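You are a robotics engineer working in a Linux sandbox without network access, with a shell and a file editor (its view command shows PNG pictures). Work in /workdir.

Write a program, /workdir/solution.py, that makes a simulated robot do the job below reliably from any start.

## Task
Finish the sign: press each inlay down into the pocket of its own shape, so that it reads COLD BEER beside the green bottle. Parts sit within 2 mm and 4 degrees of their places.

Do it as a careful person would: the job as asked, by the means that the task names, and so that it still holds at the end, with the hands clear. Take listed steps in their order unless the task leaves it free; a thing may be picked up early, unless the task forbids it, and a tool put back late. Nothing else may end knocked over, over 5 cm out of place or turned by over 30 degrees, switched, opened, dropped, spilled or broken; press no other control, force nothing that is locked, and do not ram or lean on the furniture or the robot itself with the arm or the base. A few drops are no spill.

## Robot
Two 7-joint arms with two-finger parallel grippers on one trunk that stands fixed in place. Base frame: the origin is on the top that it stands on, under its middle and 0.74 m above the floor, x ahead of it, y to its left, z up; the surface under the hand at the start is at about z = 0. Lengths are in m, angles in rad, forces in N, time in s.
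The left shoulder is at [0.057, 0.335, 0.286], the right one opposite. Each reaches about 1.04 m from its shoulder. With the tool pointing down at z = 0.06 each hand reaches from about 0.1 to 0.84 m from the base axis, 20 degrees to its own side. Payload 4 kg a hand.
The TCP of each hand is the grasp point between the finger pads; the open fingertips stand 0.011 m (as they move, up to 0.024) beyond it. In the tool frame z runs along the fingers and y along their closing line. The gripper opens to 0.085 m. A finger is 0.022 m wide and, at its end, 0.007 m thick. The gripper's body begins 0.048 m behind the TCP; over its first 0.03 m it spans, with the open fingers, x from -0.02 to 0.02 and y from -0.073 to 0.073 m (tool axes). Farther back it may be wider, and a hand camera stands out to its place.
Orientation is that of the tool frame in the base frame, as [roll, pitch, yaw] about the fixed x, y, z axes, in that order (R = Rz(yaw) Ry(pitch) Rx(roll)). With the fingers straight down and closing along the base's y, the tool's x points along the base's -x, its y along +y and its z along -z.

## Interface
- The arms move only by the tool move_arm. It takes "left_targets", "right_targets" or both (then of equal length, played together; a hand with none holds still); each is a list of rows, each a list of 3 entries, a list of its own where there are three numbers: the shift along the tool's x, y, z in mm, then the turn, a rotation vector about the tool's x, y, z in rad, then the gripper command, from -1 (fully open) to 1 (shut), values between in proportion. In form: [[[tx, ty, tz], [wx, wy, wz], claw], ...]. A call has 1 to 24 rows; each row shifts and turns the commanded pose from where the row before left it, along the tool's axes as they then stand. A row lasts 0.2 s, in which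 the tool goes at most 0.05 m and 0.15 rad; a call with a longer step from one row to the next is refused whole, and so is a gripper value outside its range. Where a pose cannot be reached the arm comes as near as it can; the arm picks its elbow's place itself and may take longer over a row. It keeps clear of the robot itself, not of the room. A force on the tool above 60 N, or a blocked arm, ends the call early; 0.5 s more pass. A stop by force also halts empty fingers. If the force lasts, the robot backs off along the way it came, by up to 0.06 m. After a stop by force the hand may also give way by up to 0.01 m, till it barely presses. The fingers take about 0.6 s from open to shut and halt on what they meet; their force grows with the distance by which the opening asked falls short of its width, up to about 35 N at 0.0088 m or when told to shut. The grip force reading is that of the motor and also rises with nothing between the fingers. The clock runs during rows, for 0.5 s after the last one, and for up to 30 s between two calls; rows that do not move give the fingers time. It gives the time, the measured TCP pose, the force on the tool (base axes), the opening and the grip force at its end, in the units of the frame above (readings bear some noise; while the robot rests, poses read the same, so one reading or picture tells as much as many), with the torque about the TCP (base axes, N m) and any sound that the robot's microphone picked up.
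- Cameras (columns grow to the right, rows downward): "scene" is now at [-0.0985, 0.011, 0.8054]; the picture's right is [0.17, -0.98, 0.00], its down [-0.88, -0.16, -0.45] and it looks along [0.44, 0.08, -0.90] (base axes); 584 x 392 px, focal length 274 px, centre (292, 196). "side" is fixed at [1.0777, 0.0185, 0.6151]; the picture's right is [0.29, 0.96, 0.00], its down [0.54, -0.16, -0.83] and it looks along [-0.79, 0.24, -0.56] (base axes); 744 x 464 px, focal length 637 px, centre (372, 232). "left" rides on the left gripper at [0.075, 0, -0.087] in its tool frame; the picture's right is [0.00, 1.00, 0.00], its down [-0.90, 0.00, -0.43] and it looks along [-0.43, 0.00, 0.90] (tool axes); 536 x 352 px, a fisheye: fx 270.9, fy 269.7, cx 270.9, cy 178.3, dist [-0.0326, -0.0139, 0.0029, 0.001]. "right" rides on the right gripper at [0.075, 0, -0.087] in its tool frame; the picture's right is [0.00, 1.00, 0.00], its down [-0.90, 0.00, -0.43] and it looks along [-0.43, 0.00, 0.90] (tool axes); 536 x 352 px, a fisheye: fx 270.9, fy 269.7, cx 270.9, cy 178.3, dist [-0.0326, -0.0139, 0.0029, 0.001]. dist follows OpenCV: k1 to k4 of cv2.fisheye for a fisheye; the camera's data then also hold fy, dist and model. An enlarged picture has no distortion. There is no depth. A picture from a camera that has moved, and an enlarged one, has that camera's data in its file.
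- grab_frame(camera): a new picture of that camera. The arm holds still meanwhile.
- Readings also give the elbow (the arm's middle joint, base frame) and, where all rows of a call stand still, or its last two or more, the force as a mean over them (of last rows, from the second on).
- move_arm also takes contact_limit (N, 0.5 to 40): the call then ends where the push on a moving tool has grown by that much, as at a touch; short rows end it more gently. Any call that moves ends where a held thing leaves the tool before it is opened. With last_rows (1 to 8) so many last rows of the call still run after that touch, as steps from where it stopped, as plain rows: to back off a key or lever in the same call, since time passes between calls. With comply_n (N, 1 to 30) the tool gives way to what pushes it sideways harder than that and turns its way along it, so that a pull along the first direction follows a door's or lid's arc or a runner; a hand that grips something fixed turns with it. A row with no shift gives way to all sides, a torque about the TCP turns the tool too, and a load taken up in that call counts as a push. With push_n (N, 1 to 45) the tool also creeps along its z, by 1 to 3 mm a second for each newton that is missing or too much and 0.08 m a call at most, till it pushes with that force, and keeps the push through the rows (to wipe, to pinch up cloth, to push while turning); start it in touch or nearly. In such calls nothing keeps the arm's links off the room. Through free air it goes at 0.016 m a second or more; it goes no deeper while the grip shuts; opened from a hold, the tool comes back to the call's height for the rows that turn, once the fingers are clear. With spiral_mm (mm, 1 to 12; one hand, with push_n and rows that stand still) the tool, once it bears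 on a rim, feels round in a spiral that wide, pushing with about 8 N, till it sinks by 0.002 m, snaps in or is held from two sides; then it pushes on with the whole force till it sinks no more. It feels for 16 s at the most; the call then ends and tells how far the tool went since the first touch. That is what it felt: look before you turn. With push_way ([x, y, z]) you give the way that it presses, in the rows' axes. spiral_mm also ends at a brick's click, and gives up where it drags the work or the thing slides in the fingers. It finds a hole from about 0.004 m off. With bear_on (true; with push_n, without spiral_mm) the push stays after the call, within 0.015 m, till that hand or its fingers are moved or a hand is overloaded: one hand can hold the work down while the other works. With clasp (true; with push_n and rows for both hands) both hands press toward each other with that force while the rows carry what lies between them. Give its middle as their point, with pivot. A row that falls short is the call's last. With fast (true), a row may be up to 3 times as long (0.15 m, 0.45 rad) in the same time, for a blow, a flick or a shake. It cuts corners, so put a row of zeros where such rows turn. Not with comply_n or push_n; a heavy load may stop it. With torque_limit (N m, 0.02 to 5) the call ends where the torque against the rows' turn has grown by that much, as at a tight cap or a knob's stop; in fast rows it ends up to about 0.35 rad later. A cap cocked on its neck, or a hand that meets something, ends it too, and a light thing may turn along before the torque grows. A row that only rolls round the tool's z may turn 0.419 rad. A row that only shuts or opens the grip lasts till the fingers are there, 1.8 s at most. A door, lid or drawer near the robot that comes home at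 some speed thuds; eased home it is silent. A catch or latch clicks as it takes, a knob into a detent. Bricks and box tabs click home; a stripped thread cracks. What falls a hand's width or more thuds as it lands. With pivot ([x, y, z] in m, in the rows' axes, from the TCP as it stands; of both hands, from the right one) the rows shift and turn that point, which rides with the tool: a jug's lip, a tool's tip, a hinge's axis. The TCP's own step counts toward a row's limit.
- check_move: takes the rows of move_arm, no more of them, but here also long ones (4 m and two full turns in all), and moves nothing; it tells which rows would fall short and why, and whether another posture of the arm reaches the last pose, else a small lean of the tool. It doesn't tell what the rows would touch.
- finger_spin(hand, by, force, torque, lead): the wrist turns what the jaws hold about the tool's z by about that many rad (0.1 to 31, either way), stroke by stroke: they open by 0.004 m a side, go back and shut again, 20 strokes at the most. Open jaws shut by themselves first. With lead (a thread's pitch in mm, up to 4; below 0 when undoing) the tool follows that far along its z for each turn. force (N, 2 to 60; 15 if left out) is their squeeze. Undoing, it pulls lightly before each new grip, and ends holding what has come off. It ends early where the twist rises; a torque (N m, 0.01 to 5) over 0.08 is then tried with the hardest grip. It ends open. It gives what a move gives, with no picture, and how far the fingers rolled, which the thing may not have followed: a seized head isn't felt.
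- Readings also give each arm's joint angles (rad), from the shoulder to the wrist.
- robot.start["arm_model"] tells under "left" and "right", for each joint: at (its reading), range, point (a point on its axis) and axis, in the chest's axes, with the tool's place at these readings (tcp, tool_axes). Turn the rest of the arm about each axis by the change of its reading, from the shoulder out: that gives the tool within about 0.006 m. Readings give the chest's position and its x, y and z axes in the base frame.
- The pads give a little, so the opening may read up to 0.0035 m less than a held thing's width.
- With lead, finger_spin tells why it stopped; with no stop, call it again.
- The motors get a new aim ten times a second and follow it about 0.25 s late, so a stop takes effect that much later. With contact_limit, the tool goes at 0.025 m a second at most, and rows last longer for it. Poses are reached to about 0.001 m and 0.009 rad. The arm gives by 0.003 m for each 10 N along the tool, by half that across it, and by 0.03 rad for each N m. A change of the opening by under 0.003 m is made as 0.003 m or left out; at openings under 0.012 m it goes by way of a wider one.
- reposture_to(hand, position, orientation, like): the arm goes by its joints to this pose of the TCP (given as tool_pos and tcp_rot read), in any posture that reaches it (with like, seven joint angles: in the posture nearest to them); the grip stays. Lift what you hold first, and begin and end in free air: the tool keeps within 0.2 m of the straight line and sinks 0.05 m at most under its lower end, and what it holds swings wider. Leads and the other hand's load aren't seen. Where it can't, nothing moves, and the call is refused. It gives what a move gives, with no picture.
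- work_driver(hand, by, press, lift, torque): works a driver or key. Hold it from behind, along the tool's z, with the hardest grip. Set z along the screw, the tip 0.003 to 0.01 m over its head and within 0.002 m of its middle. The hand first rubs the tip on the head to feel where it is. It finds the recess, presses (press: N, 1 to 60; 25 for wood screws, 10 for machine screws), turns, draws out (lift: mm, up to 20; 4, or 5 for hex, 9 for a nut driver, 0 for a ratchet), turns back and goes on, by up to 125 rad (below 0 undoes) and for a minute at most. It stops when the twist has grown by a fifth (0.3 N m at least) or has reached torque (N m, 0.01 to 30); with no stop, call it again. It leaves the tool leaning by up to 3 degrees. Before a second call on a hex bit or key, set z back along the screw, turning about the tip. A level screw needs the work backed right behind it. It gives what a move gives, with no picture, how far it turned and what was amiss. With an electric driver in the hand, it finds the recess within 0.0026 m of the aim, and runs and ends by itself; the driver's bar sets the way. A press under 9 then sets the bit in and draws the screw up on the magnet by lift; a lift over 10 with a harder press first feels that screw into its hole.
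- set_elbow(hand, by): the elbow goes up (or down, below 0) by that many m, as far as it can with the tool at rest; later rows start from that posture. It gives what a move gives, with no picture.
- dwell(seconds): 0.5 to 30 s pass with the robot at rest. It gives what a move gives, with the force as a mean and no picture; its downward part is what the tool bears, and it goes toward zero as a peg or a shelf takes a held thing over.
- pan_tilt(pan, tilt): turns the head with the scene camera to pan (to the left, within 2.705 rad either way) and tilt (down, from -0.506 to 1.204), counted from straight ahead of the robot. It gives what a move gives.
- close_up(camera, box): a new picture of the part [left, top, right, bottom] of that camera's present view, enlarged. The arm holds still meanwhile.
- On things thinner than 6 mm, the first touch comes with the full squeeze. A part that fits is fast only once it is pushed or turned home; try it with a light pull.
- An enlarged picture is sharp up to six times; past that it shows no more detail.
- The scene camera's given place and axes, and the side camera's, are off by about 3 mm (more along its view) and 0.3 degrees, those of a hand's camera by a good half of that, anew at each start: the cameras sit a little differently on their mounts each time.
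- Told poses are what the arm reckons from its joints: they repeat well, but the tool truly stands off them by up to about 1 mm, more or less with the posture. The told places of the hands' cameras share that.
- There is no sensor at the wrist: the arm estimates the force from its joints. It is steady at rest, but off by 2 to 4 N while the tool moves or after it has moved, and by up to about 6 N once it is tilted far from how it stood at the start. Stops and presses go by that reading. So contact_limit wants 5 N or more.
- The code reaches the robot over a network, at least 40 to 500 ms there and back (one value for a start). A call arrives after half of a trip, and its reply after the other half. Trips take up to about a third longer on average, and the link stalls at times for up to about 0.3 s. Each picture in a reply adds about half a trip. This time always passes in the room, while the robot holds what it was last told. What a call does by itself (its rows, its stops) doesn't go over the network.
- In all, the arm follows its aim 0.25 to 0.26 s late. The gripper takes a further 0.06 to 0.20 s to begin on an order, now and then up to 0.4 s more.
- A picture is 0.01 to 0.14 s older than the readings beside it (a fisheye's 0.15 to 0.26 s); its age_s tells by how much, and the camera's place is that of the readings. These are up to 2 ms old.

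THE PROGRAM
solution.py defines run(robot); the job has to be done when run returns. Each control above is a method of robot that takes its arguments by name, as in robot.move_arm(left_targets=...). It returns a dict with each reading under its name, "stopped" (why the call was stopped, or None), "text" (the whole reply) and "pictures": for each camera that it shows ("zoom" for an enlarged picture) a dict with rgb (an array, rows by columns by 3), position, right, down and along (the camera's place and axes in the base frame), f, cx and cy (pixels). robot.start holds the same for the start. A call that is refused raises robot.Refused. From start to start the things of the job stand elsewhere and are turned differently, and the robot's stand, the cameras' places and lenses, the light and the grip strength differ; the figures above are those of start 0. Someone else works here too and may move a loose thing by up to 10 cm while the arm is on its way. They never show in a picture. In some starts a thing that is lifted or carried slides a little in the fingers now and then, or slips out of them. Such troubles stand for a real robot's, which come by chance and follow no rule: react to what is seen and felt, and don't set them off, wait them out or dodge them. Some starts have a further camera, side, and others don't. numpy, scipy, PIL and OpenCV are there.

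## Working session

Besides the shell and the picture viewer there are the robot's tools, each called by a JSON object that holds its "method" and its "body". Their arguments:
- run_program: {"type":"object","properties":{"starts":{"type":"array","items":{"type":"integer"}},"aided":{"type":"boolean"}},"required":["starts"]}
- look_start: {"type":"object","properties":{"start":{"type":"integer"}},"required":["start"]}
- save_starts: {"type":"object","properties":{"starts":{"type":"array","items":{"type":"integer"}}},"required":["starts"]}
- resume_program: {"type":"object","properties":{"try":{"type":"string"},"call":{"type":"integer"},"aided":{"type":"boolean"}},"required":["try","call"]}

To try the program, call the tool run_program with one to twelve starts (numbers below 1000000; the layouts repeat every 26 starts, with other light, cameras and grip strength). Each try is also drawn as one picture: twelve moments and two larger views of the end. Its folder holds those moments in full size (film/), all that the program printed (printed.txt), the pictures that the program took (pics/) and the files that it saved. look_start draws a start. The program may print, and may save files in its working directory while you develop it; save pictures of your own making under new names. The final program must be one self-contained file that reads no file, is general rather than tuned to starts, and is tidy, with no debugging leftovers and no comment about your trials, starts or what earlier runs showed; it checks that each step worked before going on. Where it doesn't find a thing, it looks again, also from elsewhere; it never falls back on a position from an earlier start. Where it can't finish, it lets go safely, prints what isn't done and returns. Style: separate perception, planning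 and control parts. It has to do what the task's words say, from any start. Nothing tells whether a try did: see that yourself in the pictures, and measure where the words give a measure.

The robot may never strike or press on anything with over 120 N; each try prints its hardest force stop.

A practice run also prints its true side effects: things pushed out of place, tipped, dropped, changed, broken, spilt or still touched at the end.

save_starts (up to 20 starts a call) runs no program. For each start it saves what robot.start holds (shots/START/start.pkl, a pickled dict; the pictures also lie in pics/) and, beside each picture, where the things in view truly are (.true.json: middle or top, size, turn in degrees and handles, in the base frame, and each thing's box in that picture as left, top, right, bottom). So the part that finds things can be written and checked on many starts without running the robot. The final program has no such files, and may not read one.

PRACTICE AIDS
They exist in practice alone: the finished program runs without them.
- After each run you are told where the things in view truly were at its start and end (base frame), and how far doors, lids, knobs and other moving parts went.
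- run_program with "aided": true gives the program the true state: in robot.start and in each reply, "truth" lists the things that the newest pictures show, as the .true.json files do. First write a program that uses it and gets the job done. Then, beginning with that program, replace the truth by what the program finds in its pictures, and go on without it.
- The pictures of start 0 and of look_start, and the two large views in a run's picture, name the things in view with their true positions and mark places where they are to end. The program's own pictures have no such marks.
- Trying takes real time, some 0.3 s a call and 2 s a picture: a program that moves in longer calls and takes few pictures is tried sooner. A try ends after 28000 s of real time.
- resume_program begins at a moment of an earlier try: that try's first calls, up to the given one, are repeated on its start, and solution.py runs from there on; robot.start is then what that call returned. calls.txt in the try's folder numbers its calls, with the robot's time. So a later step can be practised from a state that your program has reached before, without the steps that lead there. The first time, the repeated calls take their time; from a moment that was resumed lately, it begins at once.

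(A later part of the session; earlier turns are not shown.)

```bash
cd /workdir && sed -n 420,860p solution.py
```

```text
        for tolerance in (0.6 * reach, 0.3 * reach, 0.2 * reach):
            miss = misses(pose)
            slope = np.array([misses(pose @ nudge) - miss for nudge in nudges]) / 1e-6
            weight = clear / ((1 + (miss / max(tolerance, pixel / 2)) ** 2) * max(0.25 * MM, reach / 2, pixel)) ** 2
            pull = slope @ (weight * miss) + prior @ twist(inv(guess) @ pose)
            step = -np.linalg.solve(slope * weight @ slope.T + prior, pull)
            pose = pose @ frame(step[:3], step[3:])
    return Fit(pose, np.mean(clear & (abs(misses(pose)) < max(0.35 * MM, pixel))))


def match_outline(slopes, points, normals, warp):
    """For each cell of a slope map, how well an outline that is bright inside lies there, and at what yaw.

    warp is the 2 x 2 matrix that takes the outline's plane to the map.
    """
    radius = int(norm(points, axis=1).max() * norm(warp, 2)) + 1
    size = [fft.next_fast_len(length + radius) for length in slopes.shape]
    spectrum = fft.fft2(slopes, size)
    scores, yaws = np.zeros(slopes.shape), np.zeros(slopes.shape)
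    for yaw in np.linspace(0, 2 * np.pi, 4 * radius, endpoint=False):
        placing = warp @ flat(yaw=yaw)[:2, :2]
        columns, rows = np.int32(np.round(placing @ points.T))
        outward = normals @ inv(placing) @ [1, 1j]
        stencil = np.zeros(size, np.complex64)
        np.add.at(stencil, (rows, columns), np.complex64(-outward / abs(outward) / len(points)))
        score = fft.ifft2(spectrum * fft.fft2(stencil).conj()).real[:slopes.shape[0], :slopes.shape[1]]
        yaws[score > scores] = yaw
        scores = np.maximum(scores, score)
    return scores, yaws


def grid(half, cell):
    x, y = np.meshgrid(np.arange(-half, half, cell), np.arange(-half, half, cell))
    return np.dstack([x, y, np.zeros_like(x)])


def board_edges(eye):
    parts = [(pose, *shape.pocket_edges(apply(inv(pose), eye))) for shape, pose in POCKETS]
    return np.vstack([apply(pose, points) for pose, points, _ in parts]), np.vstack([part[2] for part in parts])


def fit_pockets(picture, edges, guess, spread, pitch, blockers=()):
    """The best of the fits from nine starts round the guess; the dark walls offer many wrong edges."""
    starts = [guess @ flat(*offset) for offset in square([0, 0, 0], pitch)]
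    fits = [fit_edges(picture, edges, POCKET_TINT, start, spread, pitch, blockers) for start in starts]
    return max(fits, key=lambda fit: fit.support)


def find_board(picture, centre, half, spread):
    """The dark board with its light pockets within half of the centre, or None."""
    cell = 3 * MM
    places = grid(half, cell) + centre
    points = np.vstack([BOARD.points] + [shape.rim_points + pose[:2, 3] for shape, pose in POCKETS])
    normals = np.vstack([-BOARD.normals] + [shape.rim_normals for shape, _ in POCKETS])
    slopes = picture.slopes(POCKET_TINT, places - [0, 0, POCKET_FLOOR / 2])
    scores, yaws = match_outline(slopes, points, normals, np.eye(2) / cell)
    peak = np.unravel_index(scores.argmax(), scores.shape)
    fits = [fit_pockets(picture, board_edges, flat(*places[peak], yaws[peak] + flip), spread, 4 * MM)
            for flip in (0, np.pi)]
    best = max(fits, key=lambda fit: fit.support)
    return best.pose if best.support > 0.6 else None


def solve_mount(sightings):
    """The board's pose and the error of a hand camera's mount, from (picture, board pose) pairs."""
    corners = BOARD.box()[:9]

    def unpack(x):
        return flat(x[0], x[1], THICKNESS, x[2]), frame(x[3:6], x[6:])

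    def misses(x):
        board, mount = unpack(x)
        seen = [apply(picture.told @ mount @ inv(picture.pose) @ pose, corners) for picture, pose in sightings]
        return np.r_[np.ravel(seen - apply(board, corners)) / MM, x[3:6] / (3 * MM), x[6:] / 0.004]

    first = sightings[0][1]
    return unpack(least_squares(misses, np.r_[first[:2, 3], yaw_of(first), np.zeros(6)], x_scale=MM).x)


def inlay_coloured(colours, around, is_green):
    """Which colours are those of the bottle, or else of a letter: paler than the wood around."""
    red, green, blue = colours.T
    if is_green:
        return (green > 1.25 * red) & (green > 1.15 * blue)
    return (blue / red > 1.22 * np.percentile(around[:, 2] / around[:, 0], 25)) & (green < 1.1 * red)


def likeness(picture, shape, fit):
    """How much of the picture a fit explains by its edges and its even face; 0 for a wrong colour."""
    face = picture.colours(apply(fit.pose, shape.face))
    around = picture.colours(apply(fit.pose, with_z(shape.rim_points + shape.rim_normals * 6 * MM, 0)))
    colour = np.median(face, axis=0)
    if not inlay_coloured(colour, around, shape.green):
        return 0.0
    even = np.mean(norm(face - colour, axis=1) < 0.18 * norm(colour))
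    return len(shape.points) * (5 * fit.support - 3) + len(shape.face) * (3 * even - 1.5)


def c_or_o(picture, pose):
    """The C differs from the O only by its opening, which is darker than the face on both sides of it."""
    across = np.array([(13.5, y, 0) for y in range(-10, 11)]) * MM

    def dip(trial):
        brightness = picture.colours(apply(trial, across)) @ SHAPES["C"].tint
        return 1 - brightness[5:-5].min() / min(brightness[0], brightness[-1])

    opened = max((pose, pose @ flat(yaw=np.pi)), key=dip)
    return Part(SHAPES["C"], opened) if dip(opened) > 0.2 else Part(SHAPES["O"], pose)


def find_inlays(picture, centre, half, attitudes, spread=LOOSE_SPREAD, least_likeness=400):
    """The inlays whose top is within half of the centre, about at its height, and leans about like an attitude.

    The first attitude is the likeliest one.
    """
    cell = 2 * MM
    places, ray = grid(half, cell) + centre, picture.eye - centre
    matches = []
    for shape in SHAPES.values():
        slopes = picture.slopes(shape.tint, places)
        for attitude in attitudes:
            warp = (attitude[:2, :2] - np.outer(ray[:2] / ray[2], attitude[2, :2])) / cell
            scores, yaws = match_outline(slopes, shape.points, shape.normals, warp)
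            trust = 1.0 if attitude is attitudes[0] else 0.93
            matches.append((scores * trust, yaws, shape, attitude, trust))
    promise = np.max([(scores - 0.72) * len(shape.points) for scores, _, shape, *_ in matches], axis=0)
    found = []
    while promise.max() > 0:
        spot = norm(places - places[np.unravel_index(promise.argmax(), promise.shape)], axis=-1) < 5 * MM
        promise[spot] = 0
        ranked = sorted(matches, key=lambda match: -match[0][spot].max())[:10]
        readings = []
        for (scores, yaws, shape, attitude, trust), flip in product(ranked, (0, np.pi)):
            best = scores[spot].argmax()
            if scores[spot][best] > ranked[0][0][spot].max() - 0.12:
                guess = flat(*places[spot][best]) @ attitude @ flat(yaw=yaws[spot][best] + flip)
                fit = fit_edges(picture, shape.edges, shape.tint, guess, spread, 3 * MM)
                readings.append((trust * likeness(picture, shape, fit), Part(shape, fit.pose)))
        merit, inlay = max(readings, key=lambda reading: reading[0])
        if merit > least_likeness:
            found.append(c_or_o(picture, inlay.pose) if inlay.shape.name in ("C", "O") else inlay)
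            local = apply(inv(picture.at_height(inlay.pose, centre[2])), places)
            promise[inlay.shape.distance(local) < 14 * MM] = 0
    return found


def in_tile(pose, centre):
    return abs(pose[:2, 3] - centre[:2]).max() < TILE_HALF


def find_patches(picture, centre, known):
    """What has an inlay's colour and size in a tile and is no known part, as poses with x along its length."""
    cell = 2 * MM
    places = grid(TILE_VIEW, cell) + [*centre[:2], 0]
    points = places.reshape(-1, 3)
    colours = picture.colours(points)
    mask = np.zeros(places.shape[:2], bool)
    for shape in (SHAPES["O"], SHAPES["bottle"]):
        contrast = cv2.morphologyEx((colours @ shape.tint).reshape(mask.shape), cv2.MORPH_TOPHAT, np.ones((21, 21)))
        mask |= (contrast > 35) & inlay_coloured(colours, colours, shape.green).reshape(mask.shape)
    mask &= picture.sees(points, known, 3 * MM).reshape(mask.shape)
    mask = cv2.morphologyEx(np.uint8(mask), cv2.MORPH_OPEN, np.ones((3, 3)))
    patches = []
    for contour in cv2.findContours(mask, cv2.RETR_EXTERNAL, cv2.CHAIN_APPROX_SIMPLE)[0]:
        middle, sides, degrees = cv2.minAreaRect(contour)
        if 12 * MM < min(sides) * cell < 70 * MM and 30 * MM < max(sides) * cell < 160 * MM:
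            yaw = np.radians(degrees + 90 * (sides[0] < sides[1]))
            patches.append(picture.at_height(flat(*places[0, 0, :2] + np.multiply(middle, cell), 0, yaw), centre[2]))
    return [patch for patch in patches if in_tile(patch, centre)]


def fit_inlay(picture, edges, tint, guesses, least_support):
    """The pose that the picture bears out best, or None; guesses are (pose, spread), the likeliest first."""
    best = Fit(None, least_support - 0.05)
    for guess, spread in guesses:
        if best.support < 0.85:
            fit = fit_edges(picture, edges, tint, guess, spread, 3 * MM)
            best = fit if fit.support > best.support + 0.05 else best
    return best.pose


def measure_loose(picture, inlay):
    """The full pose of an inlay that may lie on something or lean against it, or None."""
    guesses = [(picture.at_height(inlay.pose, inlay.pose[2, 3] + dz) @ lean, LOOSE_SPREAD)
               for lean, dz in product(leans(0.25), (0, 9 * MM, -9 * MM))]
    pose = fit_inlay(picture, inlay.shape.edges, inlay.shape.tint, guesses, 0.7)
    return level(pose) if pose is not None and tilt_of(pose) < 0.05 else pose


def measure_held(picture, shape, expected):
    """The pose of the inlay in the tool frame; between the pads it can only slide and swing."""
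    closing = abs(expected[1, :3])
    snug = np.r_[1.5 * MM - 0.8 * MM * closing, 0.004 + 0.02 * closing]
    slid = np.r_[4 * MM - 3 * MM * closing, 0.01 + 0.1 * closing]
    guesses = [(picture.tool @ expected, snug)]
    guesses += [(picture.tool @ frame((x * MM, 0, z * MM), (0, swing, 0)) @ expected, slid)
                for swing, x, z in product((0, -0.2, 0.2), (0, -5, 5), (0, 5))]
    pose = fit_inlay(picture, shape.edges_and_foot, shape.tint, guesses, 0.5)
    return None if pose is None else inv(picture.tool) @ pose


def measure_pocket(picture, shape, guess, blockers):
    spread = [3 * MM, 3 * MM, MM, 0.003, 0.003, 0.005]
    fit = fit_pockets(picture, shape.pocket_edges, guess, spread, 2.25 * MM, blockers)
    return fit.pose if fit.support > 0.6 else None


def nearest_twin(shape, pose, like):
    """The O looks the same after half a turn."""
    turned = shape.name == "O" and pose[:3, 0] @ like[:3, 0] < 0
    return pose @ flat(yaw=np.pi) if turned else pose


# ======================================== Planning ========================================

GRIP_DEPTH = 9.5 * MM
LOOK_HEIGHT = 55 * MM
CARRY_TOP = 62 * MM
TIPPING_GAP, TIPPING_LEAN = 50 * MM, 0.7

Grasp = namedtuple("Grasp", "tool width cost key")
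Plan = namedtuple("Plan", "hand inlay pocket grasp")


class Reach:
    """An arm's workspace, in polar coordinates of its wrist about its shoulder.

    The winding is the hand's yaw counted from the arm's azimuth. The last joint lets it run
    from -2 pi to 0, so a route that keeps within that never has to unwind.
    """
    NEAREST, FARTHEST = 0.247, 0.730

    def __init__(self, shoulder):
        self.shoulder = np.asarray(shoulder)

    def polar(self, tool):
        x, y, _ = (tool @ WRIST)[:3, 3] - self.shoulder
        azimuth, yaw = np.arctan2(y, x), yaw_of(tool @ FINGERS_DOWN)
        lean = twist(flat(yaw=-yaw) @ tool @ FINGERS_DOWN)[3:5]
        return np.r_[np.hypot(x, y), azimuth, tool[2, 3], (yaw - azimuth) % (2 * np.pi) - 2 * np.pi, lean]

    def tool(self, radius, azimuth, z, winding, lean_x=0.0, lean_y=0.0):
        wrist = flat(*self.shoulder, azimuth) @ flat(radius, yaw=winding) @ frame(turn=(lean_x, lean_y, 0))
        tool = wrist @ FINGERS_DOWN @ inv(WRIST)
        return raised(tool, z - tool[2, 3])

    def above(self, place, z, winding):
        """The upright tool pose at that height that comes nearest to being over the place."""
        x, y = place[:2] - self.shoulder[:2]
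        return self.tool(np.clip(np.hypot(x, y), 0.28, 0.64), np.arctan2(y, x), z, winding)

    def route(self, start, goal, count):
        return [self.tool(*point) for point in np.linspace(self.polar(start), self.polar(goal), count + 1)[1:]]

    def strain(self, tool):
        """0 well within the workspace, 1 at its limits and infinite beyond them."""
        wrist = (tool @ WRIST)[:3, 3] - self.shoulder
        winding = (yaw_of(tool @ FINGERS_DOWN) - np.arctan2(wrist[1], wrist[0])) % (2 * np.pi)
        margin = min((norm(wrist) - self.NEAREST) / 0.04, (self.FARTHEST - norm(wrist)) / 0.04,
                     (np.pi - abs(winding - np.pi) - 0.2) / 0.4)
        return max(0.0, 1 - margin) if margin > 0 else np.inf


def grasps(shape):
    """Tool poses in the inlay's frame; the hand may lean in the plane of its pads."""
    for rank, (x, y, axis, width) in enumerate(HOLDS[shape.name]):
        for flip, lean in product((0, np.pi), (0, -0.15, 0.15, -0.3, 0.3, -0.45, 0.45)):
            depth = GRIP_DEPTH - PAD_HALF_WIDTH * abs(np.sin(lean))
            tips = flat(*(np.array([x, y]) * MM - shape.half), -depth, flip + (np.pi / 2 if axis == "x" else 0))
            tool = tips @ FINGERS_DOWN @ frame(turn=(0, lean, 0)) @ flat(z=-fingertip(width * MM))
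            yield Grasp(tool, width * MM, 1.5 * rank + 8 * abs(lean), (shape.name, rank, flip))


GRASPS = {shape: list(grasps(shape)) for shape in SHAPES.values()}


def look_pose(inlay_pose, grasp):
    return inlay_pose @ raised(grasp.tool, LOOK_HEIGHT)


def finger_room(inlay, grasp, world):
    """How far each finger may stand off the inlay's side without meeting anything else."""
    tool = inlay.pose @ grasp.tool
    others = [part for part in world.loose if norm(part.pose[:3, 3] - inlay.pose[:3, 3]) > 20 * MM] + world.fixed()
    outward = np.arange(0, 20) * MM
    x, y, side = np.meshgrid(np.linspace(-1, 1, 5) * (PAD_HALF_WIDTH + MM), outward + grasp.width / 2, (-1, 1))
    tips = apply(tool, np.stack([x, y * side, np.full(x.shape, fingertip(grasp.width))], axis=-1))
    blocked = tips[..., 2] < MM
    for shape, pose in others:
        if norm(pose[:2, 3] - tool[:2, 3]) < norm(shape.half) + 60 * MM:
            local = apply(inv(pose), tips)
            blocked |= (shape.distance(local) < 0) & (local[..., 2] < 1.5 * MM)
    return min(outward[blocked.any(axis=(1, 2))], default=outward[-1]) - FINGER_THICKNESS


def opening(inlay, grasp, world):
    return grasp.width + 2 * np.clip(finger_room(inlay, grasp, world) / 2, 1.5 * MM, 7 * MM)


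def stations(plan, world):
    """The tool poses that a plan passes: over the inlay, at it, over the pocket and in it."""
    inlay, seat, tool = plan.inlay.pose, world.seat(plan.pocket), plan.grasp.tool
    return [look_pose(inlay, plan.grasp), inlay @ tool, look_pose(seat, plan.grasp), seat @ tool]


def failures_at(place, failed):
    return sum(same_place(plan.inlay.pose, place) for plan in failed)


def discouragement(plan, failed):
    """The cost of being like plans that have failed: the same grasp, or the same place."""
    alike = sum(other.hand == plan.hand and other.grasp.key == plan.grasp.key for other in failed)
    return 4 * alike + 10 * failures_at(plan.inlay.pose, failed)


def rank_plans(world, reaches, active, failed):
    """All ways to bring a loose inlay to its pocket, the easiest first; what lies on top goes first."""
    ranked = []
    for inlay, pocket in product(world.loose, world.open_pockets()):
        if POCKETS[pocket].shape is not inlay.shape:
            continue
        urgency = max(0.0, (inlay.pose[2, 3] - THICKNESS) / MM - 5)
        for grasp in GRASPS[inlay.shape]:
            room = finger_room(inlay, grasp, world)
            if room < MM:
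                continue
            base = grasp.cost + max(0.0, 9 - room / MM) ** 2 / 8 - urgency
            for hand, reach in reaches.items():
                plan = Plan(hand, inlay, pocket, grasp)
                strain = max(reach.strain(tool) for tool in stations(plan, world))
                if strain <= 1:
                    ranked.append((base + 2 * strain + (hand != active) + discouragement(plan, failed), plan))
    return [plan for _, plan in sorted(ranked, key=lambda entry: entry[0])]


def viewing_pose(view_from, reach, held, pocket, blockers):
    """A tool pose beside the pocket from which the camera sees the most of it past the held inlay."""
    over = raised(pocket, CARRY_TOP - THICKNESS) @ inv(held.pose)
    rim = apply(pocket, with_z(held.shape.rim_points[::3], -POCKET_FLOOR / 2))

    def merit(tool):
        seen = view_from(tool).sees(rim, blockers + [Part(held.shape, tool @ held.pose)], 2 * MM)
        return seen.mean() - 5 * norm(tool[:2, 3] - over[:2, 3]) - 0.1 * reach.strain(tool)

    shifts = product((35 * MM, 42 * MM, 50 * MM, 60 * MM), np.arange(12) * np.pi / 6 + yaw_of(pocket))
    return max((flat(size * np.cos(way), size * np.sin(way)) @ over for size, way in shifts), key=merit)


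def tippings(patch, world):
    """Ways to lay down an inlay that stands on its edge, first toward more room and then toward the board.

    Each is a tool pose that takes it by its faces, and one that holds it up, leaning past its balance.
    """
    foot = flat(*patch[:2, 3], 0, yaw_of(patch))
    between_fingers = apply(foot, square([0, 0, 0], (PAD_HALF_WIDTH, TIPPING_GAP / 2)))
    tips = max(world.ground(between_fingers, 10 * MM), THICKNESS) + 2 * MM

    def drawback(side):
        landing = apply(foot, square([0, side * 35 * MM, 0], 15 * MM))
        return world.ground(landing, 5 * MM), norm(landing.mean(axis=0) - world.board[:3, 3])

    for side, flip in product(sorted((1, -1), key=drawback), (0, np.pi)):
        tool = flat(z=tips + fingertip(THICKNESS), yaw=flip) @ FINGERS_DOWN
        yield foot @ tool, foot @ frame((0, 0, 20 * MM), (-side * TIPPING_LEAN, 0, 0)) @ tool


# ======================================== Control ========================================

PARK_AZIMUTH = {"left": 1.3, "right": -0.15}
CLEAR_HEIGHT = 0.1


class Head:
    """The scene camera on its pan and tilt joints."""

    def __init__(self, robot):
        self.robot = robot
        self.correction = np.eye(4)
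        self.frame = None

    def turn(self, pan, tilt):
        self.robot.pan_tilt(pan=pan, tilt=tilt)
        self.frame = self.robot.grab_frame(camera="scene")["pictures"]["scene"]
        return Picture(self.frame, self.correction)

    def look(self, points):
        box = View(self.frame, camera_pose(self.frame) @ self.correction).box_round(points)
        return Picture(self.robot.close_up(camera="scene", box=box)["pictures"]["zoom"], self.correction)


class Arm:
    """One arm with its gripper and camera. Each move starts from the measured pose, so errors don't add up."""
    ROW_SHIFT, ROW_TURN, MOST_ROWS = 40 * MM, 0.14, 24

    def __init__(self, robot, hand):
        self.robot, self.hand = robot, hand
        self.lens = robot.start["pictures"][hand]
        first, second = robot.start["arm_model"][hand]["point"][:2]
        self.reach = Reach(np.add(robot.start["chest position"], [*first[:2], second[2]]))
        self.start_posture = robot.start[hand + "_joint angles"]
        self.correction = np.eye(4)
        self.claw = -1.0
        self.parked = False
        self.read(robot.start)

    def read(self, reply):
        self.pose = frame(reply[self.hand + "_tool_pos"])
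        self.pose[:3, :3] = Rotation.from_euler("xyz", reply[self.hand + "_tcp_rot"]).as_matrix()
        self.gap = reply[self.hand + "_finger_gap"]
        self.stopped = reply["stopped"]

    def row(self, start, end):
        step = twist(inv(start) @ end)
        return [(step[:3] / MM).tolist(), step[3:].tolist(), self.claw]

    def rows(self, poses, stride):
        rows = []
        for start, end in zip([self.pose] + poses, poses):
            shift, turn = end[:3, 3] - start[:3, 3], twist(inv(start) @ end)[3:]
            count = int(np.ceil(max(norm(shift) / stride, norm(turn) / self.ROW_TURN, 1)))
            shares = np.linspace(0, 1, count + 1)
            between = [flat(*shift * share) @ start @ frame(turn=turn * share) for share in shares]
            rows += [self.row(a, b) for a, b in zip(between, between[1:])]
        return rows

    def play(self, rows, rest=0, **options):
        rows = rows + [[[0, 0, 0], [0, 0, 0], self.claw]] * rest
        self.parked = False
        for first in range(0, len(rows), self.MOST_ROWS):
            targets = {self.hand + "_targets": rows[first:first + self.MOST_ROWS]}
            self.read(self.robot.move_arm(**targets, **options))
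            if self.stopped:
                break

    def move(self, *poses, rest=0, stride=ROW_SHIFT, **options):
        """Moves through free air along straight lines."""
        self.play(self.rows(list(poses), stride), rest, **options)
        if self.stopped or not near(self.pose, poses[-1], 8 * MM, 0.06):
            raise Setback(f"the {self.hand} arm did not arrive ({self.stopped or 'it fell short'})")

    def travel(self, goal, rest=0):
```

```bash
cd /workdir && sed -n 860,1291p solution.py
```

```text
    def travel(self, goal, rest=0):
        """Swings round the shoulder to the goal."""
        fine = [self.pose] + self.reach.route(self.pose, goal, 8)
        steps = np.array([twist(inv(a) @ b) for a, b in zip(fine, fine[1:])])
        size = max(norm(steps[:, :3], axis=1).max() / self.ROW_SHIFT, norm(steps[:, 3:], axis=1).max() / self.ROW_TURN)
        self.move(*self.reach.route(self.pose, goal, int(8.2 * size) + 1), rest=rest)

    def lift(self, height):
        self.play(self.rows([raised(self.pose, max(0.0, height))], 15 * MM))

    def press(self, force):
        """Goes down till it pushes with that force."""
        self.play(self.rows([raised(self.pose, -40 * MM)], 2 * MM), contact_limit=force)

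    def can_follow(self, poses):
        rows = [self.row(start, end) for start, end in zip([self.pose] + poses, poses)]
        return "short" not in self.robot.check_move(**{self.hand + "_targets": rows})["text"]

    def set_gap(self, gap):
        """Takes effect with the next rows."""
        self.claw = float(np.clip(1 - 2 * gap / FULL_GAP, -1, 1))

    def grip(self, gap):
        self.set_gap(gap)
        self.play([], rest=2)

    def unwind(self):
        """Goes to its parking place by the joints, from a posture that leaves no straight way there."""
        self.lift(2 * CLEAR_HEIGHT - self.pose[2, 3])
        goal = self.reach.tool(0.38, PARK_AZIMUTH[self.hand], 0.25, -np.pi)
        orientation = Rotation.from_matrix(goal[:3, :3]).as_euler("xyz")
        self.read(self.robot.reposture_to(hand=self.hand, position=goal[:3, 3].tolist(),
                                          orientation=orientation.tolist(), like=self.start_posture))

    def park(self):
        if not self.parked:
            winding = np.clip(self.reach.polar(self.pose)[3], -5.5, -0.8)
            try:
                self.travel(self.reach.tool(0.38, PARK_AZIMUTH[self.hand], 0.25, winding), rest=2)
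            except Setback:
                self.unwind()
            self.parked = True

    def view_from(self, tool):
        return View(self.lens, tool @ CAMERA_MOUNT @ self.correction, tool, self.gap)

    def look(self, points):
        reply = self.robot.close_up(camera=self.hand, box=self.view_from(self.pose).box_round(points))
        return Picture(reply["pictures"]["zoom"], self.correction, self.pose, self.gap)


class Transfer:
    """Takes one inlay from where it lies into its pocket."""
    HOVER = 2 * MM
    TOUCH, PRESS = 10, 20

    def __init__(self, arm, plan, world):
        self.arm, self.world = arm, world
        self.inlay, self.index, self.grasp = plan.inlay, plan.pocket, plan.grasp
        self.shape = plan.inlay.shape
        self.pocket = world.pocket(plan.pocket)
        self.held = None

    def approach(self):
        """Looks at the inlay from close by; False if it lies so differently that it needs a new plan."""
        expected = self.inlay.pose
        self.arm.set_gap(opening(self.inlay, self.grasp, self.world))
        self.arm.travel(look_pose(expected, self.grasp), rest=3)
        picture = self.arm.look(apply(expected, self.shape.box(15 * MM)))
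        self.world.forget(expected)
        centre, attitude = expected[:3, 3], flat(*-expected[:3, 3]) @ expected
        for inlay in find_inlays(picture, centre, norm(self.shape.half) + 20 * MM, [attitude], least_likeness=0):
            pose = measure_loose(picture, inlay)
            if pose is not None and same_place(pose, expected):
                self.inlay = Part(inlay.shape, nearest_twin(inlay.shape, pose, expected))
                self.world.note(self.inlay)
                return inlay.shape is self.shape and near(self.inlay.pose, expected, 10 * MM, 0.1)
        raise Setback(f"the {self.shape.name} is not where it was seen")

    def pick(self):
        arm, grip = self.arm, self.inlay.pose @ self.grasp.tool
        arm.set_gap(opening(self.inlay, self.grasp, self.world))
        arm.move(self.inlay.pose @ raised(self.grasp.tool, 16 * MM), rest=1)
        arm.play(arm.rows([grip], arm.ROW_SHIFT), contact_limit=10)
        if not near(arm.pose, grip, 5 * MM, 0.03):
            raise Setback(f"the fingers did not get down beside the {self.shape.name}")
        arm.grip(0)
        self.world.forget(self.inlay.pose)
        kept = twist(inv(arm.pose) @ grip) * [1, 0, 1, 0, 1, 0]
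        self.held = frame(kept[:3], kept[3:]) @ inv(self.grasp.tool)
        self.check_grip()
        lowest = apply(self.inlay.pose, self.shape.box())[:, 2].min()
        arm.move(raised(arm.pose, max(CARRY_TOP - THICKNESS - lowest, 20 * MM)), stride=15 * MM)

    def holding(self):
        return self.held is not None and abs(self.arm.gap - self.grasp.width) < 4 * MM

    def check_grip(self):
        if not self.holding():
            raise Setback(f"the {self.shape.name} is not in the fingers")

    def look_at_held(self, also=np.empty((0, 3))):
        self.check_grip()
        picture = self.arm.look(np.vstack([apply(self.arm.pose @ self.held, self.shape.box(6 * MM)), also]))
        held = measure_held(picture, self.shape, self.held)
        if held is None:
            raise Setback(f"the {self.shape.name} can't be made out in the fingers")
        self.held = held
        return picture

    def tool_for(self, top):
        """The tool pose that puts the inlay square to the pocket, its top that far above the board."""
        return raised(self.pocket, top) @ inv(self.held)

    def top(self):
        return (inv(self.pocket) @ self.arm.pose @ self.held)[2, 3]

    def sight_pocket(self):
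        """Measures the pocket and the held inlay in one picture."""
        arm, seated = self.arm, self.world.seated()
        arm.travel(viewing_pose(arm.view_from, arm.reach, Part(self.shape, self.held), self.pocket, seated), rest=3)
        picture = self.look_at_held(also=apply(self.pocket, self.shape.box(5 * MM)[:9]))
        pocket = measure_pocket(picture, self.shape, self.pocket, seated + [Part(self.shape, arm.pose @ self.held)])
        if pocket is None:
            raise Setback(f"the pocket for the {self.shape.name} can't be made out")
        self.pocket = pocket

    def line_up(self):
        """Brings the inlay just over its pocket, after another look at how it sits in the fingers."""
        hover = THICKNESS + self.HOVER
        self.arm.move(self.tool_for(CARRY_TOP - THICKNESS), self.tool_for(hover + 4 * MM), stride=15 * MM, rest=3)
        self.look_at_held()
        for _ in range(5):
            self.arm.move(self.tool_for(hover), rest=2)
            error = twist(inv(self.pocket) @ self.arm.pose @ self.held)
            if norm(error[:2]) + abs(error[5]) * norm(self.shape.half) < 0.3 * MM:
                break

    def grip_depth(self):
        """How far the fingertips reach down the inlay's sides."""
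        tips = [[x, 0, fingertip(self.grasp.width)] for x in (-PAD_HALF_WIDTH, PAD_HALF_WIDTH)]
        return -apply(inv(self.held), tips)[:, 2].min()

    def regrip(self):
        """Lets the inlay settle in its pocket and takes it anew, with the fingertips clear of the board."""
        self.arm.grip(self.grasp.width + 6 * MM)
        self.held = inv(self.grasp.tool)
        self.arm.move(self.tool_for(SEATED_TOP), rest=1)
        self.arm.grip(0)

    def push_in(self):
        """Lowers the inlay, feels for the pocket if it bears on the rim, and presses it home."""
        arm, lowest = self.arm, max(SEATED_TOP, self.grip_depth())
        arm.press(self.TOUCH)
        self.check_grip()
        if self.top() > lowest + 2 * MM:
            down = arm.pose[:3, :3].T @ [0, 0, -1]
            arm.play([], rest=4, push_n=self.TOUCH, spiral_mm=2.5, push_way=down.tolist())
        if self.top() > lowest + 3 * MM:
            return False
        if lowest > SEATED_TOP:
            self.regrip()
        self.check_grip()
        arm.press(self.PRESS)
        return self.top() < SEATED_TOP + 1.5 * MM

    def insert(self):
        for _ in range(3):
            self.sight_pocket()
            self.line_up()
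            if self.push_in():
                return
            self.arm.lift(CARRY_TOP - THICKNESS - self.top())
        raise Setback(f"the {self.shape.name} does not go into its pocket")

    def let_go(self):
        self.arm.grip(self.grasp.width + 6 * MM)
        self.held = None
        self.arm.move(raised(self.arm.pose, LOOK_HEIGHT), stride=20 * MM, rest=3)

    def check_seat(self):
        seat = raised(self.pocket, SEATED_TOP)
        picture = self.arm.look(apply(seat, self.shape.box(8 * MM)))
        pose = measure_loose(picture, Part(self.shape, seat))
        if pose is None or not near(pose, seat, 4 * MM, 0.05) or pose[2, 3] > seat[2, 3] + 2.5 * MM:
            raise Setback(f"the {self.shape.name} does not sit in its pocket")
        self.world.pressed.add(self.index)
        self.world.filled.add(self.index)

    def run(self):
        if self.approach():
            self.pick()
            self.insert()
            self.let_go()
            self.check_seat()

    def withdraw(self):
        """After a setback: puts a held inlay back where it came from and lifts the open hand clear."""
        arm = self.arm
        try:
            if self.holding():
                back = self.inlay.pose @ inv(self.held)
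                over = raised(back, CARRY_TOP - THICKNESS)
                arm.lift(over[2, 3] - arm.pose[2, 3])
                arm.travel(over)
                arm.play(arm.rows([back], 10 * MM), contact_limit=7)
        except Setback as setback:
            print(setback)
        if arm.claw == 1:
            arm.grip(arm.gap + 6 * MM)
        arm.lift(CLEAR_HEIGHT - arm.pose[2, 3])


def tip_over(arm, grip, leaning):
    """Takes an inlay that stands on its edge, sets it down leaning and nudges it flat; False if there is none."""
    arm.set_gap(TIPPING_GAP)
    arm.travel(raised(grip, LOOK_HEIGHT), rest=1)
    arm.play(arm.rows([grip], 10 * MM), contact_limit=8)
    arm.grip(0)
    on_edge = abs(arm.gap - THICKNESS) < 4 * MM
    if on_edge:
        arm.play(arm.rows([raised(arm.pose, 20 * MM), leaning], 15 * MM))
        arm.press(8)
    arm.grip(arm.gap + 8 * MM)
    nudged = flat(*arm.pose[:2, 2] * -40 * MM) @ arm.pose
    arm.play(arm.rows([nudged], 5 * MM), contact_limit=8)
    arm.play(arm.rows([arm.pose @ flat(z=-30 * MM)], 10 * MM))
    arm.lift(CLEAR_HEIGHT - arm.pose[2, 3])
    return on_edge


# ======================================== The job ========================================

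HEAD_POSES = [(0.15, 1.15), (-0.5, 1.05), (0.7, 1.05)]
MOST_ROUNDS = 25

# Where the hands search the table, counted from the board outward.
TILE_OFFSETS = sorted(product((-0.22, -0.075, 0.075, 0.22), np.arange(-0.45, 0.31, 0.15)), key=norm)
BOARD_TILE_OFFSETS = TILE_OFFSETS[:6]


class Job:
    """Works in rounds: looks over the table, places what it found, and looks again after any setback."""

    def __init__(self, robot):
        self.head = Head(robot)
        self.arms = {hand: Arm(robot, hand) for hand in ("left", "right")}
        self.active = None
        self.world = World()
        self.failed, self.pinched = [], []
        self.troubles = (Setback, robot.Refused)

    def use(self, hand):
        """Parks every other arm."""
        for name, arm in self.arms.items():
            if name != hand:
                arm.park()
        self.active = hand
        return self.arms.get(hand)

    def locate_board(self):
        """Finds the board with the head, and calibrates all three cameras on it."""
        self.use(None)
        for pan, tilt in HEAD_POSES:
            overview = self.head.turn(pan, tilt)
            rough = find_board(overview, (0.35, 0, THICKNESS), 0.6, [0.01, 0.01, 1e-4, 1e-4, 1e-4, 0.05])
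            if rough is not None:
                break
        else:
            raise Setback("the board is not in sight")
        for hand in self.arms:
            self.world.board = self.calibrate(self.use(hand), rough)
        self.head.correction = inv(overview.told) @ self.world.board @ inv(rough) @ overview.pose

    def calibrate(self, arm, board):
        """Looks at the board from two sides to correct the hand's camera; returns the board's pose."""
        sightings = []
        for winding in (-1.6, -4.7, -3.1, -0.8):
            arm.travel(arm.reach.above(board[:3, 3], 0.11, winding), rest=3)
            picture = arm.look(apply(board, BOARD.box(-10 * MM)))
            pose = find_board(picture, board[:3, 3], 0.17, [0.01, 0.01, 0.005, 0.01, 0.01, 0.05])
            if pose is not None:
                sightings.append((picture, pose))
            if len(sightings) == 2:
                board, arm.correction = solve_mount(sightings)
                return board
        raise Setback(f"the {arm.hand} camera does not find the board")

    def take_note(self, picture, inlays):
        """Sorts the inlays that a picture shows into seated and loose ones."""
        world = self.world
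        for shape, pose in inlays:
            sunk = picture.at_height(pose, THICKNESS + SEATED_TOP)
            seats = {index for index in world.pressed if POCKETS[index].shape is shape
                     and near(nearest_twin(shape, sunk, world.seat(index)), world.seat(index), 4 * MM, 0.1)}
            world.filled |= seats
            if not seats:
                world.note(Part(shape, pose))
        world.filled |= {index for index in world.pressed
                         if world.buried(index) and world.lack(POCKETS[index].shape) > 0}

    def arms_by_distance(self, place):
        """Takes the arms into use one after the other, the nearer one first."""
        return map(self.use, sorted(self.arms, key=lambda hand: norm(self.arms[hand].reach.shoulder - place)))

    def look_down(self, centre):
        """A picture of a tile from the camera of a hand, or None if no hand gets over it."""
        for arm in self.arms_by_distance(centre):
            vantage = arm.reach.above(centre, 0.2, -np.pi)
            if arm.can_follow(arm.reach.route(arm.pose, vantage, 16)):
                arm.set_gap(FULL_GAP)
                arm.travel(vantage, rest=3)
                return arm.look(square(centre, TILE_VIEW))
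        return None

    def inspect(self, spot):
        """Looks at a tile with a hand, for inlays that need not lie flat."""
        world, centre = self.world, np.r_[spot[:2], THICKNESS + SEATED_TOP]
        picture = self.look_down(centre)
        if picture is not None:
            inlays = find_inlays(picture, centre, TILE_VIEW, leans(0.3, 0.6))
            self.take_note(picture, [inlay for inlay in inlays if in_tile(inlay.pose, centre)])
            world.patches += find_patches(picture, centre, world.brackets() + world.seated() + world.loose)

    def inspect_anew(self, inlays):
        for inlay in inlays:
            if any(inlay is known for known in self.world.loose):
                self.world.forget(inlay.pose)
                self.inspect(inlay.pose[:3, 3])

    def survey(self):
        """Looks over the table with the head, and with a hand where an inlay may lie on something."""
        self.use(None)
        world, centre = self.world, self.world.board[:3, 3]
        world.loose, world.patches, world.filled = [], [], set()
        picture = self.head.look(square(centre, (0.3, 0.42)))
        self.take_note(picture, find_inlays(picture, centre, 0.42, leans(), FLAT_SPREAD, least_likeness=0))
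        self.inspect_anew([inlay for inlay in world.loose if world.crowded(inlay)])
        for offset in BOARD_TILE_OFFSETS:
            if len(world.loose) < len(world.open_pockets()):
                self.inspect(centre[:2] + offset)

    def search(self):
        """Looks with the hands at the inlays that are left over, and all over the table for missing ones."""
        self.inspect_anew(self.world.loose[:])
        for offset in TILE_OFFSETS:
            if self.world.missing():
                self.inspect(self.world.board[:2, 3] + offset)

    def choose(self):
        """The easiest plan that its arm can follow, or None."""
        reaches = {hand: arm.reach for hand, arm in self.arms.items()}
        for plan in rank_plans(self.world, reaches, self.active, self.failed):
            arm = self.use(plan.hand)
            look, grip, over, seat = stations(plan, self.world)
            there, back = arm.reach.route(arm.pose, look, 7), arm.reach.route(look, over, 7)
            if arm.can_follow(there + [grip, look] + back + [seat]):
                return plan
        return None

    def place(self, plan):
        transfer = Transfer(self.use(plan.hand), plan, self.world)
        try:
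            transfer.run()
        except self.troubles:
            self.failed.append(plan)
            transfer.withdraw()
            raise

    def lay_down(self, patch):
        """Whether a patch was an inlay on its edge that a hand could tip over; each side is tried once."""
        attempts = sum(same_place(patch, earlier) for earlier in self.pinched)
        if attempts > 1:
            return False
        ways = list(tippings(patch, self.world))
        for arm in self.arms_by_distance(patch[:3, 3]):
            for grip, leaning in reversed(ways) if attempts else ways:
                there = arm.reach.route(arm.pose, raised(grip, LOOK_HEIGHT), 16)
                if arm.reach.strain(grip) <= 1 and arm.can_follow(there + [grip, leaning]):
                    self.pinched.append(patch)
                    return tip_over(arm, grip, leaning)
        return False

    def lay_down_leftover(self):
        """Goes through what could not be taken, till it has laid down an inlay; False if none is on its edge."""
        world = self.world
        for place in [inlay.pose for inlay in world.loose] + world.patches:
            centre = np.r_[place[:2, 3], THICKNESS + SEATED_TOP]
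            picture = self.look_down(centre)
            patches = [] if picture is None else find_patches(picture, centre, world.brackets() + world.seated())
            if any(self.lay_down(patch) for patch in patches if same_place(patch, place)):
                self.failed = []
                return True
        return False

    def work_round(self):
        """Places all inlays that can be found; False if there was nothing left to try."""
        if self.world.board is None:
            self.locate_board()
        self.survey()
        plan = self.choose()
        if plan is None and self.world.open_pockets():
            self.search()
            plan = self.choose()
        if plan is None:
            return bool(self.world.open_pockets()) and self.lay_down_leftover()
        if failures_at(plan.inlay.pose, self.failed) > 1 and self.lay_down_leftover():
            return True
        while plan is not None:
            self.place(plan)
            plan = self.choose()
        return True

    def run(self):
        for _ in range(MOST_ROUNDS):
            try:
                if not self.work_round():
                    break
            except self.troubles as trouble:
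                print(trouble)
        for arm in self.arms.values():
            try:
                arm.park()
            except self.troubles as trouble:
                print(trouble)


def run(robot):
    job = Job(robot)
    job.run()
    left = [POCKETS[index].shape.name for index in job.world.open_pockets()]
    print("Not done: " + ", ".join(left) if left else "All inlays are in their pockets.")
```

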